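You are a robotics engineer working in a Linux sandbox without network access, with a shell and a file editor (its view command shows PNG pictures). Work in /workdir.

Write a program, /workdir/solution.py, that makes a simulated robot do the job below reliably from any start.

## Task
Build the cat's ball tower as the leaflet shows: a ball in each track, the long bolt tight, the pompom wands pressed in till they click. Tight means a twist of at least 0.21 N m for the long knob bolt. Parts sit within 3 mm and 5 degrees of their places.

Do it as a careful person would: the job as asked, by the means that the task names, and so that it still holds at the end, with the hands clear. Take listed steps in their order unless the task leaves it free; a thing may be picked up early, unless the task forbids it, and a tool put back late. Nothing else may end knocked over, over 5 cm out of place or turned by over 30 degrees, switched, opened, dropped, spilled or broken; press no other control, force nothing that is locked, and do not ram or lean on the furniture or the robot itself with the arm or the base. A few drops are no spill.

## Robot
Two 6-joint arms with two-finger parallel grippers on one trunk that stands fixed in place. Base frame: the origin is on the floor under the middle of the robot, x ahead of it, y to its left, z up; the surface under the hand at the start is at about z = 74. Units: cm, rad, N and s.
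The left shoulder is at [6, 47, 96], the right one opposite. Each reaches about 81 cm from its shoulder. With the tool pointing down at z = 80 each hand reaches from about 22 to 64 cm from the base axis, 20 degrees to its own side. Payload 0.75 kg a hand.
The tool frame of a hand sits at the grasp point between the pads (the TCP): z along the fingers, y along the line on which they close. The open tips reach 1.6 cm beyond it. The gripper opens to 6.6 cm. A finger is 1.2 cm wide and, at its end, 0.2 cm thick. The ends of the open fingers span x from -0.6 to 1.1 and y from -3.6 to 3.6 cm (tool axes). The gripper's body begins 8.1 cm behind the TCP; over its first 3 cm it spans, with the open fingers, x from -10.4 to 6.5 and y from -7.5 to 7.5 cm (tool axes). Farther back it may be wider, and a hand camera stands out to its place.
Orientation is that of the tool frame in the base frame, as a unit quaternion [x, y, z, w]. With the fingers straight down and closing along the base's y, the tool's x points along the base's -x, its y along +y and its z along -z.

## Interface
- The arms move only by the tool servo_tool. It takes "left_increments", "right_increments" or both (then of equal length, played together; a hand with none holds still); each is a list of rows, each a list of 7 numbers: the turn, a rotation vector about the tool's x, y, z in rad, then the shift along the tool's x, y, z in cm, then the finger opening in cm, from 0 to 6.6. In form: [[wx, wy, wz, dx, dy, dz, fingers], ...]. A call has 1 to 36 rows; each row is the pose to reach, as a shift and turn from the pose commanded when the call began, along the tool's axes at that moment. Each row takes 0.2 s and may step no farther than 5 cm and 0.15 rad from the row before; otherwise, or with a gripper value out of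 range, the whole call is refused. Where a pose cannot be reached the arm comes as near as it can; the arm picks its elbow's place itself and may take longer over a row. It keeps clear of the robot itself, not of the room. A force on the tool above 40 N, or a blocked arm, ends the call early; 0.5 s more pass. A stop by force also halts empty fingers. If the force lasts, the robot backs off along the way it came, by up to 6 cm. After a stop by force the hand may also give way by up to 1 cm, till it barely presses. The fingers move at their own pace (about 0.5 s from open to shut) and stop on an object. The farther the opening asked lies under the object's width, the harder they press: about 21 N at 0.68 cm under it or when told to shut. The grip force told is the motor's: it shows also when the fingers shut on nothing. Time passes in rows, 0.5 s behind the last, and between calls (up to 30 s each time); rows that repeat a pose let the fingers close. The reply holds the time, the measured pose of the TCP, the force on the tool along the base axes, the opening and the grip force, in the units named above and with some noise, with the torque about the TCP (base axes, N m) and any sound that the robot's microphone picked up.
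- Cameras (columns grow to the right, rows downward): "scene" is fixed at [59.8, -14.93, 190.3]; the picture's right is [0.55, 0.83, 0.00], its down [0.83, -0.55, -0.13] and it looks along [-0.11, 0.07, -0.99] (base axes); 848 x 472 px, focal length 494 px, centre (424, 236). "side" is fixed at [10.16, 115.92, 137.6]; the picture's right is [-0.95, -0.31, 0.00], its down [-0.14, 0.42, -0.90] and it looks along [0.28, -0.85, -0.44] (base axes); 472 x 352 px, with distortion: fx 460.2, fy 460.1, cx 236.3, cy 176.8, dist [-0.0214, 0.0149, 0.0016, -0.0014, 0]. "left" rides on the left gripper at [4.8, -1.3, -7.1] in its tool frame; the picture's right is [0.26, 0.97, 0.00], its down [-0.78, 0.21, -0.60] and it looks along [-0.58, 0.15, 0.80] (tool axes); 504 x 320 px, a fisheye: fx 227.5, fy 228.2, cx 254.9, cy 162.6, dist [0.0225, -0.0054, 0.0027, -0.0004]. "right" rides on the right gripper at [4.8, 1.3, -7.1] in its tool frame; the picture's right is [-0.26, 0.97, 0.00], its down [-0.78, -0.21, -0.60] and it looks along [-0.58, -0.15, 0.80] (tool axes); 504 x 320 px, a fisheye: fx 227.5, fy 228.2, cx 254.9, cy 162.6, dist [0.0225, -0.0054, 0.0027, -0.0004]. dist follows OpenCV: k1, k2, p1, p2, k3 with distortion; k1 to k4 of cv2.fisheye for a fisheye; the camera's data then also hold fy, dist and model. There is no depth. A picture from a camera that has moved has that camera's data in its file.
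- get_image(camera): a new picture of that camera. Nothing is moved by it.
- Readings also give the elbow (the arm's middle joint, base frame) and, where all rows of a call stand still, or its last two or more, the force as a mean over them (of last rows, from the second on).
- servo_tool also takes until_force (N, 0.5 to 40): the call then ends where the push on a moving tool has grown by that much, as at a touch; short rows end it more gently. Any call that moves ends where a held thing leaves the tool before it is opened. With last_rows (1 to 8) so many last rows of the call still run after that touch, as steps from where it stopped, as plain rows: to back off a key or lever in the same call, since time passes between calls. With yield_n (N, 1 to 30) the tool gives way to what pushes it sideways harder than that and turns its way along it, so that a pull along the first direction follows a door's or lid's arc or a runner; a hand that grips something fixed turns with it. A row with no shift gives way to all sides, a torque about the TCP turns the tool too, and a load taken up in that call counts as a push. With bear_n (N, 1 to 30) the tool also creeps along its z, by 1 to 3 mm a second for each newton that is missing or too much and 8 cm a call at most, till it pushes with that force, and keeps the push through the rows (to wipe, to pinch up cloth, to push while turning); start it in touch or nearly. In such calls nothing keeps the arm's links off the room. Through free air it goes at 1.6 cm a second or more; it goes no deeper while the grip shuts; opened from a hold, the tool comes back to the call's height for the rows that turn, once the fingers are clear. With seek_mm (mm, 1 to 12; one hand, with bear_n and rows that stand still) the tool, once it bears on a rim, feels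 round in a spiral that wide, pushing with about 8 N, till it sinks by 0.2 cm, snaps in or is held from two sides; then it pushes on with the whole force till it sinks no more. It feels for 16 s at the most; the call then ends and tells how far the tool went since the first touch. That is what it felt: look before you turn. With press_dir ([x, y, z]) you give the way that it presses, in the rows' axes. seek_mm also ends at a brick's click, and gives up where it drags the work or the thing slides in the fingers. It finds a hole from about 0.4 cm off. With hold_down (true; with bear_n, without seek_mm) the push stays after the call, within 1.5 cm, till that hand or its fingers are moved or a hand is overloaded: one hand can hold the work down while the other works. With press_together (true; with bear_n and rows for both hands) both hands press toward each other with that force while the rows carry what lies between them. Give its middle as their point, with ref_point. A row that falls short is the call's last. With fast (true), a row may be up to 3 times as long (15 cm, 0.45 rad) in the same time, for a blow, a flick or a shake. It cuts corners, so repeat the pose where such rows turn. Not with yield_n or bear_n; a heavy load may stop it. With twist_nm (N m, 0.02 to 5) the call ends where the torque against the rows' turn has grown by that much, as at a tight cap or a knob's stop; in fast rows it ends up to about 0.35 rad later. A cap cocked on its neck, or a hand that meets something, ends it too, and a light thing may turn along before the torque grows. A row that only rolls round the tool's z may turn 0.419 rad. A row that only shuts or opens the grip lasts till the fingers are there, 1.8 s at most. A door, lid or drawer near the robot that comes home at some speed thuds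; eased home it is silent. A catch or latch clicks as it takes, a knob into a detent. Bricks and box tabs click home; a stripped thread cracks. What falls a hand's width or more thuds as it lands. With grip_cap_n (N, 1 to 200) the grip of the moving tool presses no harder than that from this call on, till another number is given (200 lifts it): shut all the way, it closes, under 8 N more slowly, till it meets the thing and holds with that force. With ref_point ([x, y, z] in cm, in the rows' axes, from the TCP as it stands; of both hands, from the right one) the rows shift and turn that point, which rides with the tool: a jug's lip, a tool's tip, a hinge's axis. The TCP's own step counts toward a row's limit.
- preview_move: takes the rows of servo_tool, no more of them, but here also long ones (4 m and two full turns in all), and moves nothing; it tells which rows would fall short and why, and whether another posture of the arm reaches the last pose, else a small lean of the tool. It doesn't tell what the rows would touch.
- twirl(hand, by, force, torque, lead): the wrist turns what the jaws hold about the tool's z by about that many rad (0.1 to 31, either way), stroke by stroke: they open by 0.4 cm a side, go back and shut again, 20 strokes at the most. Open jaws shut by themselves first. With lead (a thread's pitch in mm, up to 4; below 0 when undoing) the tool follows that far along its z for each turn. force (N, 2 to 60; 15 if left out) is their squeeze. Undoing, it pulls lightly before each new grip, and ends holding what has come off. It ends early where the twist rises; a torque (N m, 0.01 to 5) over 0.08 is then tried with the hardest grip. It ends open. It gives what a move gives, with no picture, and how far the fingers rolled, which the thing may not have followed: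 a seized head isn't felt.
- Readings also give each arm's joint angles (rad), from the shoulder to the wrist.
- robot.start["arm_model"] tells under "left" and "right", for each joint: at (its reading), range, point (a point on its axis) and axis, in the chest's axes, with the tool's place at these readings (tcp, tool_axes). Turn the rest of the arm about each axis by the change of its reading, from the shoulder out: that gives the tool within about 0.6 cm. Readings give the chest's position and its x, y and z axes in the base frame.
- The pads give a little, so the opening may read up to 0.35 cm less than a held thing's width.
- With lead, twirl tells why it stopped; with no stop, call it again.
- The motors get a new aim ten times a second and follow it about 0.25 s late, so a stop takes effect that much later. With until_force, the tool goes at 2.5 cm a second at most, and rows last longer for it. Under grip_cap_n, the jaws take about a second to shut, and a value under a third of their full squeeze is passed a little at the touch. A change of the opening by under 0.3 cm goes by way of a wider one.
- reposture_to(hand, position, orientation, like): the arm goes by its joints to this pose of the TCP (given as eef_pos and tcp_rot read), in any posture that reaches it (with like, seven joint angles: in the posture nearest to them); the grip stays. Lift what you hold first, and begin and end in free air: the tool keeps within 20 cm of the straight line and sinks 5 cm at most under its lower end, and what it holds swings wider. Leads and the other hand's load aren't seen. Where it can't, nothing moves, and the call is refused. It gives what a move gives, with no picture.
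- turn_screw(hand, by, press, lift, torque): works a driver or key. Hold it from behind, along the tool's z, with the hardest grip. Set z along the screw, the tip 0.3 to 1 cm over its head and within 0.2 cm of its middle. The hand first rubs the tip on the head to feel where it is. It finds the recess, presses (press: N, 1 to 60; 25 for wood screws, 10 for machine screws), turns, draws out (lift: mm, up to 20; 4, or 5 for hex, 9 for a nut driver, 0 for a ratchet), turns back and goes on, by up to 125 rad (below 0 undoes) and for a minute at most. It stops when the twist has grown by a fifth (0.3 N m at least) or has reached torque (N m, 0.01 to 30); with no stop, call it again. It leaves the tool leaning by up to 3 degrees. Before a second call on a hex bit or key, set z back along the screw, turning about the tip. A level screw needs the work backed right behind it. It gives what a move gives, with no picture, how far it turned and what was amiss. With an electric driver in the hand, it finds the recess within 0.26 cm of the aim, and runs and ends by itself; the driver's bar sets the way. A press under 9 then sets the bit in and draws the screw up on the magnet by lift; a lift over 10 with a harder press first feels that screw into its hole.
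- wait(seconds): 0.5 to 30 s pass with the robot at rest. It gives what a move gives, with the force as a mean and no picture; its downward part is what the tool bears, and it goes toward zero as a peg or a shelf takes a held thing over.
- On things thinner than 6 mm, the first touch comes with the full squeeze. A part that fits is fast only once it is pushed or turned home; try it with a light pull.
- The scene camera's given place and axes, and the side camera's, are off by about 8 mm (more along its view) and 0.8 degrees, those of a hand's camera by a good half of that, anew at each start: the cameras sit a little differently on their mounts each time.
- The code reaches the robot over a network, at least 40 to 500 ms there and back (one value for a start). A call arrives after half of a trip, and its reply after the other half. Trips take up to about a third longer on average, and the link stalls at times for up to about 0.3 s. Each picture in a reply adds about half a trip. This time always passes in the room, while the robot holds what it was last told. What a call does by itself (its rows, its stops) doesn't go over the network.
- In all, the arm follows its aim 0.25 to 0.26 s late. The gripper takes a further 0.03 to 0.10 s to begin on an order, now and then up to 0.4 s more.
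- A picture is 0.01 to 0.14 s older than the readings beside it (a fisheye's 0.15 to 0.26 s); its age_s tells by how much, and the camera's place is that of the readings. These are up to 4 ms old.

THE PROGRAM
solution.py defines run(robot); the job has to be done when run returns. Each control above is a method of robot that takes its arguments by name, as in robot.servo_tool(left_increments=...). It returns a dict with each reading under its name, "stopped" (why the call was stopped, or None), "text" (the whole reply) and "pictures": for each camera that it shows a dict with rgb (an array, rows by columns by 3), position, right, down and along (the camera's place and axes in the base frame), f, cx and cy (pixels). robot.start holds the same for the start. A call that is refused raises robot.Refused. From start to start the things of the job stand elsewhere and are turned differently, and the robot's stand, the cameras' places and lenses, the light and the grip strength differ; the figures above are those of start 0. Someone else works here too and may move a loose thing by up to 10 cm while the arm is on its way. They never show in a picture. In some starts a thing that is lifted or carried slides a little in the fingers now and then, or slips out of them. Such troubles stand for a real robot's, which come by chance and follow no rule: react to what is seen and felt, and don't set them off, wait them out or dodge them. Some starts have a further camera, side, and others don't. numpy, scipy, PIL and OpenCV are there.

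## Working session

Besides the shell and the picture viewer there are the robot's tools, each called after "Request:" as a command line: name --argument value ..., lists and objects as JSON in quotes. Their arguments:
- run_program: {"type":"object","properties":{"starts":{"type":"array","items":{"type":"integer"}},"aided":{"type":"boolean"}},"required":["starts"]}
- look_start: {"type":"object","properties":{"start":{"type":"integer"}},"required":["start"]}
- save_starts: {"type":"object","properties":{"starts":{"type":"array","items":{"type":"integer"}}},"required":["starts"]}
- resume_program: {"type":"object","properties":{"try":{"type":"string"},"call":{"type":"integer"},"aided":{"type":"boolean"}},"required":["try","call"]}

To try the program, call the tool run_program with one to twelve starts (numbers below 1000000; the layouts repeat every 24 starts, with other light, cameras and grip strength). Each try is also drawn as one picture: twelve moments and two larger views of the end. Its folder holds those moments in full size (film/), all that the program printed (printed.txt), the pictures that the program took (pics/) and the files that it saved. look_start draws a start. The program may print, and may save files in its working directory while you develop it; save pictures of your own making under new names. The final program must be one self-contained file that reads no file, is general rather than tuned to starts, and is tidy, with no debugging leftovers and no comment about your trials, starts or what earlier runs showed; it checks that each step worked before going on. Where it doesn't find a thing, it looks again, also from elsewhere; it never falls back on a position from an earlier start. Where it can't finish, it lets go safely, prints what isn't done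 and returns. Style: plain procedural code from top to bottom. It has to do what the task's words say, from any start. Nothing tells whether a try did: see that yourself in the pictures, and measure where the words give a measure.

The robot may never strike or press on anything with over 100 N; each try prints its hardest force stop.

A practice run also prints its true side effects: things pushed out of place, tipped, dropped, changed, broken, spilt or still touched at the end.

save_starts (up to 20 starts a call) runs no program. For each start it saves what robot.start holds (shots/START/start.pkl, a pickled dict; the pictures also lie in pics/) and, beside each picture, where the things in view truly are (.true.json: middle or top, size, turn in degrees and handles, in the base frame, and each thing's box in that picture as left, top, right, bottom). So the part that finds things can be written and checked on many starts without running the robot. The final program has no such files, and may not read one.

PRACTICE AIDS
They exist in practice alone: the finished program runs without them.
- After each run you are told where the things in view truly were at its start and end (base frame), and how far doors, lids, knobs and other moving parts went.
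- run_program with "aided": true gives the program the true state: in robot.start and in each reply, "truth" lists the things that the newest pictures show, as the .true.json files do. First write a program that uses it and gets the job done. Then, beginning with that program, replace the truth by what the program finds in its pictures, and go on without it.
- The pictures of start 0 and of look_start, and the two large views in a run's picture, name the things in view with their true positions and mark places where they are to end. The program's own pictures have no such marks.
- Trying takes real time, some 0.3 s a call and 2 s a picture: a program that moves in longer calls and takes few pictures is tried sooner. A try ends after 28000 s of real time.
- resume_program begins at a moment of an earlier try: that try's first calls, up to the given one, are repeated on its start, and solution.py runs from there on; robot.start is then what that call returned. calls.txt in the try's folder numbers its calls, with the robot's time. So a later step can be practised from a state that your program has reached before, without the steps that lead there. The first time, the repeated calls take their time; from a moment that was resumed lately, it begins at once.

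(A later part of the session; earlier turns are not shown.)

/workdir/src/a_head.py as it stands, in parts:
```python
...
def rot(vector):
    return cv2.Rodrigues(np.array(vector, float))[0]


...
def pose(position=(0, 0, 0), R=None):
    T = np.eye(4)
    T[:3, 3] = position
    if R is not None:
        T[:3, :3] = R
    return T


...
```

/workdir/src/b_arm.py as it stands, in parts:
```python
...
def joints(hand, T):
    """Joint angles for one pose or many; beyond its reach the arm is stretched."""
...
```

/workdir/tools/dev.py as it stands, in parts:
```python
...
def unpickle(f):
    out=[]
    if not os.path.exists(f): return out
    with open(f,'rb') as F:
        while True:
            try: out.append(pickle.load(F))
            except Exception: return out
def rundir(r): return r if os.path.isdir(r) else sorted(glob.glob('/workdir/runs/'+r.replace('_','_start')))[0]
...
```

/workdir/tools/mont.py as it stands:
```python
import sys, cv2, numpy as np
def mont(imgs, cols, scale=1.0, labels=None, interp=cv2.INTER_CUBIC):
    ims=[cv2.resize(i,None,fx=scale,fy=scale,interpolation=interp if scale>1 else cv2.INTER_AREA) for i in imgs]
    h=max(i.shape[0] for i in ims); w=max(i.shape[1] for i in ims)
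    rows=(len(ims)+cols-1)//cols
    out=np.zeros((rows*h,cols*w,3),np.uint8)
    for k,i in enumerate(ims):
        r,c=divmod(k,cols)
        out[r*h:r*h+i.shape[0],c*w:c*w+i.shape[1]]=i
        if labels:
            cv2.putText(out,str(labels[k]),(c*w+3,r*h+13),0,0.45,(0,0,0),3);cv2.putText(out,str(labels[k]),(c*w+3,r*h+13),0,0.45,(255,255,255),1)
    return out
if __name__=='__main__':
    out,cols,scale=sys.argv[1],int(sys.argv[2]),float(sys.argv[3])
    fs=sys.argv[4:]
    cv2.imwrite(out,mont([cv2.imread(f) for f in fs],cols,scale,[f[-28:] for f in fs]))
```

View /workdir/v/a.png

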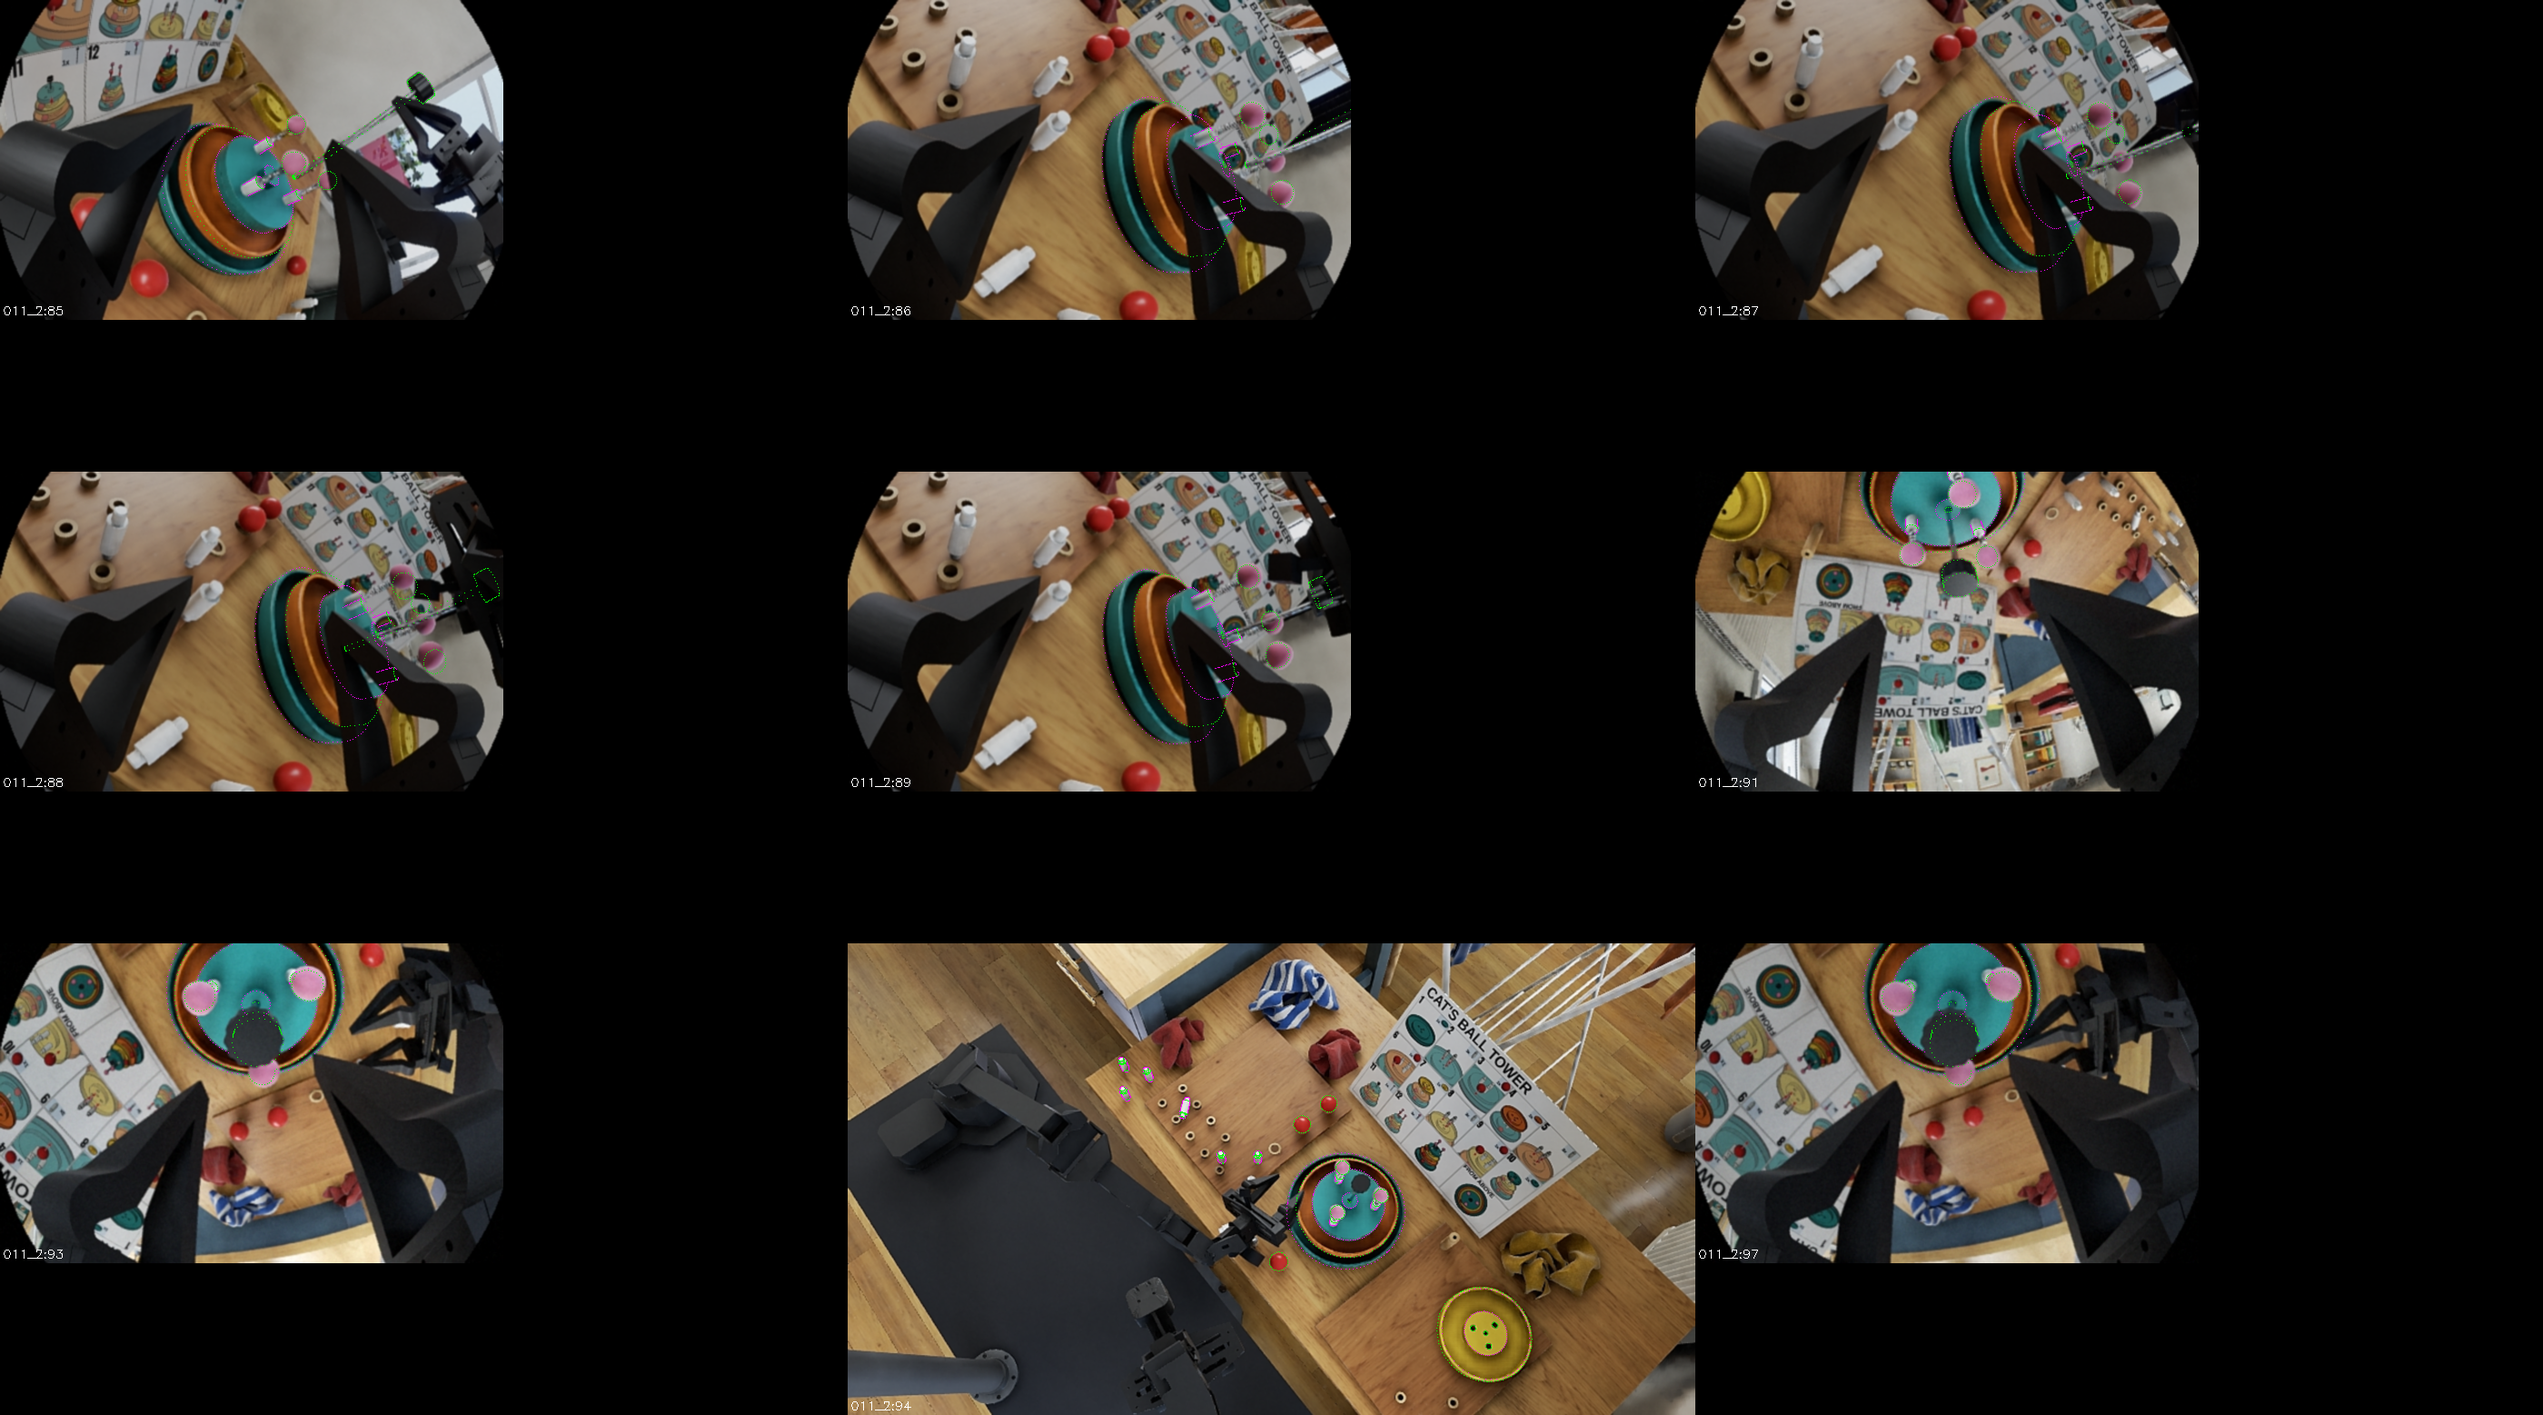

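```bash
cd /workdir && cat > tools/t.py <<'E'
from dev import *
M={m[0]:m for m in unpickle(rundir('011_2')+'/moves.pkl')}
for c in (304,306,307,333,335,336,339,342):
    if c in M and 'left_increments' in M[c][2]:
        _,_,k,cmd,r=M[c];rows=np.array(k['left_increments']);print(c,len(rows),np.array(r['left_joint angles']),r['left_eef_pos'],[v for a,v in r.items() if 'reach' in a])
        if c in(306,307):
            for w in rows[::3]: T=cmd['left']@pose(w[3:6],rot(w[:3]));print('   ',joints('left',T),T[:3,3])
E
python3 tools/t.py | cut -c1-250; grep -h "!!" runs/011_start{8,9,21,16}/log.txt | grep -v heard | cut -c1-180
```

```text
304 4 [0.57 0.81 0.   1.33 1.93 0.8  1.41] [54.08, 0.44, 93.05] []
306 36 [ 1.35  0.95  0.    1.2  -1.02  1.35 -0.41] [33.54, 1.01, 81.25] []
    [-0.57  0.83  1.31 -1.9   0.83 -1.47] [53.49  0.01 92.45]
    [-0.63  0.84  1.3  -1.69  0.89 -1.31] [47.89 -2.66 90.29]
    [-0.7   0.84  1.3  -1.46  0.95 -1.15] [42.1  -4.18 87.62]
    [-0.76  0.85  1.29 -1.23  1.   -0.98] [36.92 -4.39 84.78]
    [-0.83  0.86  1.28 -1.    1.05 -0.81] [32.66 -3.52 81.95]
    [-0.89  0.86  1.27 -0.76  1.1  -0.64] [29.58 -1.89 79.38]
    [-0.96  0.87  1.26 -0.52  1.14 -0.47] [27.77  0.14 77.27]
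    [-1.03  0.87  1.25 -0.28  1.18 -0.3 ] [27.21  2.12 75.83]
    [-1.09  0.88  1.24 -0.03  1.22 -0.13] [27.74  3.66 75.25]
    [-1.16  0.88  1.24  0.22  1.25  0.03] [29.03  4.39 75.68]
    [-1.23  0.89  1.23  0.48  1.28  0.2 ] [30.62  4.03 77.22]
    [-1.3   0.9   1.22  0.75  1.32  0.36] [31.97  2.44 79.91]
307 11 [ 1.42  0.97  0.    1.19 -1.28  1.41 -0.57] [32.65, -2.19, 84.89] ["row 3 (row 3: the arm would meet the robot's body; short by 0.5 cm and 0.035 rad)"]
    [-1.36  0.93  1.22  1.05  1.32  0.5 ] [33.26 -0.01 82.01]
    [-1.44  0.93  1.21  1.34  1.37  0.65] [32.12 -3.76 86.76]
    [-1.52  0.94  1.21  1.64  1.42  0.81] [28.8  -7.97 92.19]
    [-1.56  0.94  1.2   1.8   1.46  0.89] [ 26.16 -10.01  95.03]
333 12 [ 1.42  0.98  0.    1.18 -1.29  1.41 -0.57] [32.57, -2.32, 84.74] ["row 1 (row 1: the arm would meet the robot's body; short by 2.0 cm and 0.122 rad)"]
336 16 [ 1.37  0.96  0.    1.2  -1.28  1.38 -0.6 ] [34.88, -1.08, 85.06] ['row 2 (row 2: the arm would meet the other arm; short by 1.2 cm and 0.017 rad)']
339 24 [ 1.36  1.2   0.    0.88 -1.52  1.35 -0.76] [37.64, -7.1, 83.57] ['row 3 (row 3: joint 2 at its end (1 is at the shoulder); short by 4.1 cm and 0.157 rad)']
342 29 [ 1.36  1.2   0.    0.88 -1.52  1.35 -0.76] [37.71, -7.17, 83.58] ['row 1 (row 1: joint 2 at its end (1 is at the shoulder); short by 3.9 cm and 0.14 rad)']
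[484 802s]   !! servo_tool {'stopped': 'stopped in row 1 (left hand): the force on the tool passed its limit at 41 N (the readings are from after the stop); the commanded pose is n
[553 944s]   !! servo_tool {'stopped': 'stopped in row 8 (left hand): the force on the tool passed its limit at 40 N (the readings are from after the stop); the commanded pose is n
[105 149s]   !! servo_tool {'stopped': 'stopped in row 1 (left hand): the force on the tool passed its limit at 40 N (the readings are from after the stop); the commanded pose is n
[289 446s]   !! servo_tool {'stopped': 'stopped in row 7 (right hand): the held thing left the tool; the commanded pose is now the measured one'}
[300 470s]   !! servo_tool {'stopped': 'stopped in row 1 (right hand): the force on the tool passed its limit at 41 N (the readings are from after the stop); the commanded pose is 
```

```bash
cd /workdir && wc -l src/*.py tools/*.py && cat src/a_head.py src/b_arm.py
```

```text
   130 src/a_head.py
   273 src/b_arm.py
   419 src/c_vision.py
   123 src/d_find.py
   257 src/e_plan.py
   270 src/f_map.py
   236 src/g_hand.py
   354 src/h_fit.py
    68 src/k_main.py
    60 src/x0.py
    83 src/x1.py
    90 src/x2.py
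    75 src/x3.py
    19 src/x4.py
    19 src/x5.py
    42 src/x6.py
    79 src/y_dev.py
    41 tools/dev.py
     9 tools/ed.py
   109 tools/fake.py
    73 tools/g1.py
    42 tools/g2.py
    44 tools/g3.py
    25 tools/g4.py
    35 tools/g5.py
    24 tools/kin.py
    16 tools/mont.py
    24 tools/ortho.py
    18 tools/show.py
     7 tools/t.py
    14 tools/t_ball.py
    18 tools/t_find.py
    20 tools/t_plan.py
    14 tools/truth.py
  3130 total
"""Builds the cat's ball tower.

Lengths are in cm, angles in rad unless named in degrees, and poses are 4 x 4 matrices in the base frame.
"""
import cv2
import numpy as np
from scipy import ndimage
from scipy.optimize import nnls
from scipy.spatial.distance import cdist
from scipy.spatial.transform import Rotation

HANDS = ("left", "right")
UP = np.array([0.0, 0.0, 1.0])
DEG = np.pi / 180
TABLE = 74.0
BOARD = 74.9
GROUND = (TABLE + BOARD) / 2

# Every thing is a stack of cylinders (radius, bottom, top) about its own z.
SHAPES = {
    "base": [(11.8, -2.8, 0.0)],
    "wide": [(10.0, -2.0, 0.0)],
    "narrow": [(8.6, -2.0, 0.0)],
    "roof": [(7.0, -2.2, 0.0), (1.5, 0.0, 1.4)],
    "post": [(0.51, -2.35, -1.45), (0.81, -1.45, 1.45), (0.51, 1.45, 2.35)],
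    "ball": [(1.1, -1.8, 1.8), (1.8, -1.1, 1.1)],
    "bolt": [(0.3, -18.7, -0.8), (1.5, -0.8, 0.8)],
    "wand": [(0.5, -2.0, -1.2), (0.75, -1.2, 1.2), (0.35, 1.2, 4.7), (1.2, 4.7, 7.2)],
    "knob": [(1.5, -0.8, 0.8)],
    "tower": [(10.0, 0.0, 5.0), (8.6, 5.0, 10.0), (3.2, 10.0, 14.0)],
    "tube": [(0.9, -8.0, 0.0)],
    "leaflet": [(26.0, -2.0, 0.0)],
}
DISCS = ("base", "wide", "narrow", "roof")
COUNTS = {"base": 1, "wide": 1, "narrow": 1, "roof": 1, "ball": 3, "wand": 3, "bolt": 1, "post": 9}
WIDTHS = {"wide": 0.4, "narrow": 0.4, "roof": 3.0, "ball": 3.6, "wand": 1.5, "bolt": 0.6, "post": 1.6}
HUB = {"base": 7.2, "wide": 5.4, "narrow": 4.0}
GROOVE, RIM, BEVEL = 1.5, 0.4, 0.08
PIN = 0.9
POST_RING = 2.4
WAND_RING = 5.0
BALL = 1.8
POMPOM, POMPOM_HEIGHT = 1.25, 5.95


# ---------------------------------------------------------------- geometry

def unit(v):
    v = np.asarray(v, float)
    return v / np.maximum(np.linalg.norm(v, axis=-1, keepdims=True), 1e-12)


def length(v):
    return np.linalg.norm(v, axis=-1)


def wrap(angle, period=2 * np.pi):
    return (angle + period / 2) % period - period / 2


def bearing(v):
    return np.arctan2(v[1], v[0])


def level(angle):
    angle = np.asarray(angle, float)
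    return np.stack([np.cos(angle), np.sin(angle), 0 * angle], -1)


def rot_x(a):
    c, s = np.cos(a), np.sin(a)
    return np.array([[1, 0, 0], [0, c, -s], [0, s, c]])


def rot_y(a):
    c, s = np.cos(a), np.sin(a)
    return np.array([[c, 0, s], [0, 1, 0], [-s, 0, c]])


def rot_z(a):
    c, s = np.cos(a), np.sin(a)
    return np.array([[c, -s, 0], [s, c, 0], [0, 0, 1]])


def rot(vector):
    return cv2.Rodrigues(np.array(vector, float))[0]


def rotvec(R):
    return Rotation.from_matrix(R[:3, :3]).as_rotvec()


def swing(a, b):
    """The shortest turn that takes direction a to direction b."""
    axis = np.cross(a, b)
    return rot(unit(axis) * np.arctan2(length(axis), np.dot(a, b)))


def pose(position=(0, 0, 0), R=None):
    T = np.eye(4)
    T[:3, 3] = position
    if R is not None:
        T[:3, :3] = R
    return T


def inverse(T):
    return pose(-T[:3, :3].T @ T[:3, 3], T[:3, :3].T)


def apply(T, points):
    return np.asarray(points, float) @ T[:3, :3].T + T[:3, 3]


def shifted(T, shift):
    return pose(T[:3, 3] + shift, T[:3, :3])


def raised(T, height):
    return shifted(T, height * UP)


def nudged(T, step):
    return pose(T[:3, 3] + step[:3], rot(step[3:]) @ T[:3, :3])


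def step_to(A, B):
    return np.r_[B[:3, 3] - A[:3, 3], rotvec(B[:3, :3] @ A[:3, :3].T)]


# ---------------------------------------------------------------- arms

UPPER_ARM, FOREARM, HAND_LENGTH, SHOULDER_ZERO = 30.594, 30.0, 19.98, 1.375
LOWEST = np.array([-2.25, -1.15, 0.3, -2.55, 0.08, -3.02])
HIGHEST = np.array([2.25, 1.218, 2.75, 2.55, 2.17, 3.02])
RESERVE = np.array([0.09, 0.003, 0.08, 0.09, 0.05, 0.09])
SOFTNESS = np.array([4.0, 4.0, 5.0, 10.0, 8.0, 10.0]) / 1000
PINCH = np.array([0.25, 0.0, 1.1])
# Cross-sections of a finger: z, least x, greatest x, inner y, outer y.
FINGER = np.array([(1.6, -0.25, 0.75, 0.0, 0.2), (-0.5, -1.0, 1.2, 0.2, 1.1), (-2.8, -1.83, 1.66, 0.43, 2.1),
                   (-3.7, -2.15, 1.9, 0.5, 2.4), (-4.6, -2.5, 2.7, 0.55, 2.6), (-5.6, -2.8, 3.05, 0.6, 2.7),
                   (-6.4, -2.8, 3.0, 0.6, 2.8), (-8.0, -2.8, 2.7, 0.6, 3.2)])
# Spheres (x, y, z, radius) round the rest of the hand.
PALM = np.array([(0, y, -9.8, 2.5) for y in (-5.3, -2.7, 0, 2.7, 5.3)]
                + [(5.4, y, -8.1, 1.4) for y in (-1.3, 1.3)] + [(-8.8, y, -11.9, 3.0) for y in (-0.7, 0.7)]
                + [(-0.5, 0, -12, 3.7), (0, 0, -16, 3.5), (0, 0, -20, 4.0)])
# An arm's tilt turns its tool's orientation as read into the one it really has; all poses here are the real ones.
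ARMS = {hand: {"tilt": np.eye(3)} for hand in HANDS}


class Trouble(Exception):
    """A step did not work out."""


def other(hand):
    return "left" if hand == "right" else "right"


def tool_pose(hand, q):
    waist = rot_z(q[0])
    forearm = waist @ rot_y(q[1] + q[2] - np.pi / 2)
    R = forearm @ rot_x(q[3]) @ rot_y(q[4]) @ rot_x(q[5]) @ rot_y(np.pi / 2)
    upper = waist @ rot_y(q[1] - SHOULDER_ZERO)
    reach = UPPER_ARM * upper[:, 0] + FOREARM * forearm[:, 0] + HAND_LENGTH * R[:, 2]
    return pose(ARMS[hand]["shoulder"] + reach, ARMS[hand]["tilt"] @ R)


def joints(hand, T):
    """Joint angles for one pose or many; beyond its reach the arm is stretched."""
    R = ARMS[hand]["tilt"].T @ T[..., :3, :3]
    wrist = T[..., :3, 3] - HAND_LENGTH * R[..., 2] - ARMS[hand]["shoulder"]
    waist = np.arctan2(wrist[..., 1], wrist[..., 0])
    rise = np.arcsin(wrist[..., 2] / length(wrist))
    d = np.clip(length(wrist), 5, 60.45)
    above = np.arccos((UPPER_ARM ** 2 + d * d - FOREARM ** 2) / (2 * UPPER_ARM * d))
    dip = np.arccos((FOREARM ** 2 + d * d - UPPER_ARM ** 2) / (2 * FOREARM * d)) - rise
    out = level(waist)
    x = out * np.cos(dip)[..., None] - UP * np.sin(dip)[..., None]
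    z = out * np.sin(dip)[..., None] + UP * np.cos(dip)[..., None]
    W = np.stack([x, level(waist + np.pi / 2), z], -2) @ R
    shoulder = SHOULDER_ZERO - rise - above
    return np.stack([waist, shoulder, np.pi / 2 - shoulder + dip, np.arctan2(W[..., 1, 2], -W[..., 2, 2]),
                     np.arccos(np.clip(W[..., 0, 2], -1, 1)), np.arctan2(W[..., 0, 1], -W[..., 0, 0])], -1)


def slack(hand, T):
    """The least angle by which the joints stay inside their working range; below zero out of reach."""
    q = joints(hand, T)
    return (np.minimum(q - LOWEST, HIGHEST - q) - RESERVE).min(-1)


def strain(hand, T):
    """A cost for joints near their limits and for a wrist that is nearly straight; infinite out of reach."""
    margin, bend = slack(hand, T), joints(hand, T)[..., 4]
    return np.where(margin > 0, 80 * np.maximum(0.3 - margin, 0) ** 2 + 30 * np.maximum(0.62 - bend, 0) ** 2, np.inf)


def jacobian_at(hand, q):
    T = tool_pose(hand, q)
    return np.array([step_to(T, tool_pose(hand, q + d)) for d in np.eye(6) * 1e-4]).T / 1e-4


def friction(hand, q):
    """By how much each joint's command has to lead it: the middle and the half width of the band in which it sticks."""
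    out = max(length((apply(tool_pose(hand, q), [0, 0, -14]) - ARMS[hand]["shoulder"])[:2]) - 31, -8)
    return (np.array([0, -0.65 * out, 1, 0, -2, 0]) / 1000, np.array([3.5, 15 + 0.32 * out, 6, 3, 4, 3]) / 1000)


def take_readings(reply):
    for hand, arm in ARMS.items():
        arm["tool"] = pose(reply[hand + "_eef_pos"], arm["tilt"] @ Rotation.from_quat(reply[hand + "_tcp_rot"]).as_matrix())
        arm["gap"] = reply[hand + "_finger_gap"]
        arm["force"] = np.array(reply[hand + "_contact_force"])
        arm["torque"] = np.array(reply[hand + "_wrist_torque"])
    return reply


def set_up_arms(robot):
    take_readings(robot.start)
    for hand, arm in ARMS.items():
        shoulder = np.add(robot.start["arm_model"][hand]["point"][1], robot.start["chest position"])
        arm.update(shoulder=shoulder, command=arm["tool"], opening=6.6, drift=np.zeros(6), play=np.zeros(6), trust=0.5, load=None)
        arm["eye"] = camera(robot.start["pictures"][hand])
        arm["eye"]["T"] = arm["mount"] = find_mount(arm["eye"], hand, arm["gap"])
        cover_fingers(arm["eye"], np.eye(4), 6.6)


def forget_command(hand):
    """After a call that ends by itself the command lies near the tool; the next free move tells the rest."""
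    ARMS[hand].update(command=ARMS[hand]["tool"], trust=0.0)


def row(hand, T):
    arm = ARMS[hand]
    step, axes = step_to(arm["command"], T), arm["command"][:3, :3].T
    return [float(value) for value in (*axes @ step[3:], *axes @ arm["tilt"] @ step[:3], arm["opening"])]


def send(robot, hand, commands, **options):
    """Plays commanded poses, one a row. Gives the last reply, with the texts of all its calls."""
    arm = ARMS[hand]
    rows = [arm["command"]]
    for T in commands:
        start, step = rows[-1], step_to(rows[-1], T)
        count = int(max(length(step[:3]) / 4.9, length(step[3:]) / 0.147)) + 1
        rows += [nudged(start, step * (k + 1) / count) for k in range(count)]
    text = ""
    for first in range(1, len(rows), 36):
        part = rows[first:first + 36]
        reply = take_readings(robot.servo_tool(**{hand + "_increments": [row(hand, T) for T in part]}, **options))
        text += reply["text"]
        arm["command"] = part[-1]
        if reply["stopped"]:
            forget_command(hand)
            break
    if arm["load"] and arm["gap"] < 0.4 * WIDTHS[arm["load"]["kind"]] - 0.06:
        arm["load"]["state"], arm["load"] = "loose", None
        raise Trouble("a part slipped out of the fingers")
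    if reply["stopped"] and not options:
        raise Trouble("the arm was stopped on its way")
    return dict(reply, text=text)


def follow(robot, hand, path, push=None, rest=1, free=True, **options):
    """Takes the joints along a path, one entry a row, leading each by its friction and by a wanted push (N)."""
    arm = ARMS[hand]
    start = joints(hand, arm["tool"])
    middle, band = friction(hand, start)
    state = np.clip((joints(hand, arm["command"]) - start - arm["drift"] - middle) / band, -1, 1)
    path = np.array([start] + list(path))
    commands = []
    for k in range(1, len(path)):
        state = np.clip(state + (path[min(k + 1, len(path) - 1)] - path[k - 1]) / 0.001, -1, 1)
        middle, band = friction(hand, path[k])
        q = path[k] + middle + band * state + arm["drift"]
        if push is not None:
            q = q + SOFTNESS * (jacobian_at(hand, path[k])[:3].T @ push[k - 1]) / 100
        commands.append(tool_pose(hand, np.clip(q, LOWEST, HIGHEST)))
    arm["play"] = state
    reply = send(robot, hand, commands + commands[-1:] * rest, **options)
    if free and not reply["stopped"]:
        miss = np.clip(path[-1] - joints(hand, arm["tool"]), -0.04, 0.04)
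        arm["drift"] = np.clip(arm["drift"] + (1 - arm["trust"]) * miss * (np.abs(state) > 0.9), -0.06, 0.06)
        arm["trust"] = 0.5
    return reply


def paced(hand, path, speed):
    """Picks rows from a finely divided joint path so that the tool starts and stops gently."""
    poses = [tool_pose(hand, q) for q in path]
    steps = np.array([step_to(a, b) for a, b in zip(poses, poses[1:])])
    cost = np.max([length(steps[:, :3]), length(steps[:, 3:]) * 32, np.abs(np.diff(path, axis=0)).max(1) * 26], 0)
    along = np.r_[0, np.cumsum(cost + 1e-6)]
    count = 1
    while True:
        k = np.arange(count)
        strides = np.minimum(speed * np.minimum(0.3 + 0.5 * k, 0.15 + 0.35 * k[::-1]), speed)
        if strides.sum() >= along[-1]:
            break
        count += 1
    marks = np.cumsum(strides) * along[-1] / strides.sum()
    return np.array([np.interp(marks, along, joint) for joint in np.transpose(path)]).T


def line(A, B, count):
    step = step_to(A, B)
    return np.array([nudged(A, step * share) for share in np.linspace(0, 1, count)])


def glide(robot, hand, goal, speed=2.5, **options):
    """A straight move; speed in cm a row."""
    return follow(robot, hand, paced(hand, joints(hand, line(ARMS[hand]["tool"], goal, 16)), speed), **options)


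def miss_at(hand, goal, point):
    """The shift and turn that a point riding with the tool still has to make."""
    return step_to(ARMS[hand]["tool"] @ pose(point), goal @ pose(point))


def inch(robot, hand, miss, point):
    """One small step, made mostly by the joints that need not turn back for it."""
    arm = ARMS[hand]
    q = joints(hand, arm["tool"])
    jacobian = jacobian_at(hand, q)
    jacobian[:3] += np.cross(jacobian[3:].T, arm["tool"][:3, :3] @ point).T
    weight = np.array([30, 30, 12, 45, 45, 60])
    reluctance = np.array([150, 60, 100, 40, 40, 20]) + np.array([225, 900, 150, 60, 60, 30]) * [1 - arm["play"], 1 + arm["play"]]
    system = np.vstack([np.hstack([jacobian, -jacobian]) * weight[:, None], np.diag(reluctance.ravel())])
    step = np.subtract(*nnls(system, np.r_[miss * weight, np.zeros(12)])[0].reshape(2, 6))
    play = np.where(np.abs(step) > 0.0006, np.sign(step), arm["play"])
    step = np.clip(step, -0.03, 0.03) + 0.6 * friction(hand, q)[1] * (play - arm["play"])
    arm["play"] = play
    send(robot, hand, [tool_pose(hand, np.clip(joints(hand, arm["command"]) + step, LOWEST, HIGHEST))])


def trim(robot, hand, goal, point=PINCH, within=0.1):
    for _ in range(4):
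        miss = miss_at(hand, goal, point)
        note("trim", miss * [1, 1, 1, 57, 57, 57])  # dev
        if length(miss * [1, 1, 0.6, 0, 0, 2]) < within:
            break
        inch(robot, hand, miss, point)


def settle(robot, hand, goal, point=PINCH, within=0.1, speed=1.5):
    """A straight move that ends exactly."""
    for _ in range(2):
        glide(robot, hand, goal, speed)
        if length(miss_at(hand, goal, point)[:3]) < 0.5:
            break
    trim(robot, hand, goal, point, within)


def adjust(robot, hand, goal, point=PINCH, within=0.12):
    """Like settle, but by small steps alone where the tool is nearly there."""
    far = length(miss_at(hand, goal, point) * [1, 1, 1, 12, 12, 12]) > 0.6
    (settle if far else trim)(robot, hand, goal, point, within)


def fingers(robot, hand, opening, **options):
    ARMS[hand]["opening"] = float(np.clip(opening, 0, 6.6))
    return send(robot, hand, [ARMS[hand]["command"]] * 2, **options)


def aim(heading, lean=0.0):
    """The tool pointing down with its camera facing the heading, the fingers swung that way by lean."""
    return rot_z(heading) @ rot_y(-lean) @ np.diag([-1.0, 1.0, -1.0])


def hand_spheres(gap):
    """Spheres (x, y, z, radius) in the tool's frame that stand for a hand; its fingers are bare points."""
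    heights = np.array([1.6, 1.1, 0.5, -0.2, -1.0, -1.9, -2.8, -3.7, -4.6, -5.6, -6.8])
    x0, x1, y0, y1 = (np.interp(-heights, -FINGER[:, 0], column) for column in FINGER.T[1:])
    points = [np.stack([x, side * (gap / 2 + y), heights, 0 * x], 1)
              for side in (-1, 1) for x in (x0, (x0 + x1) / 2, x1) for y in (y0, y1)]
    return np.vstack(points + [PALM])


def placed(T, spheres):
    """Spheres that ride on one pose or many, in the base frame."""
    centres = spheres[:, :3] @ np.swapaxes(T[..., :3, :3], -1, -2) + T[..., None, :3, 3]
    return np.concatenate([centres, np.broadcast_to(spheres[:, 3:], centres.shape[:-1] + (1,))], -1)


def link_spheres(hand, T):
    q = joints(hand, T)
    shoulder, wrist = ARMS[hand]["shoulder"], T[..., None, :3, 3] - HAND_LENGTH * T[..., None, :3, 2]
    rise = SHOULDER_ZERO - q[..., 1:2]
    elbow = (shoulder + UPPER_ARM * (level(q[..., 0]) * np.cos(rise) + UP * np.sin(rise)))[..., None, :]
    shares = np.linspace(0, 1, 7)[:-1, None]
    centres = np.concatenate([shoulder + (elbow - shoulder) * shares, elbow + (wrist - elbow) * shares], -2)
    return np.concatenate([centres, np.full(centres.shape[:-1] + (1,), 4.3)], -1)


def pinching(point, R):
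    """The tool's pose with this orientation and the middle of its finger ends on this point."""
    return pose(np.asarray(point, float) - R @ PINCH, R)


def drawn_back(T, distance):
    return T @ pose(-distance * UP)
```

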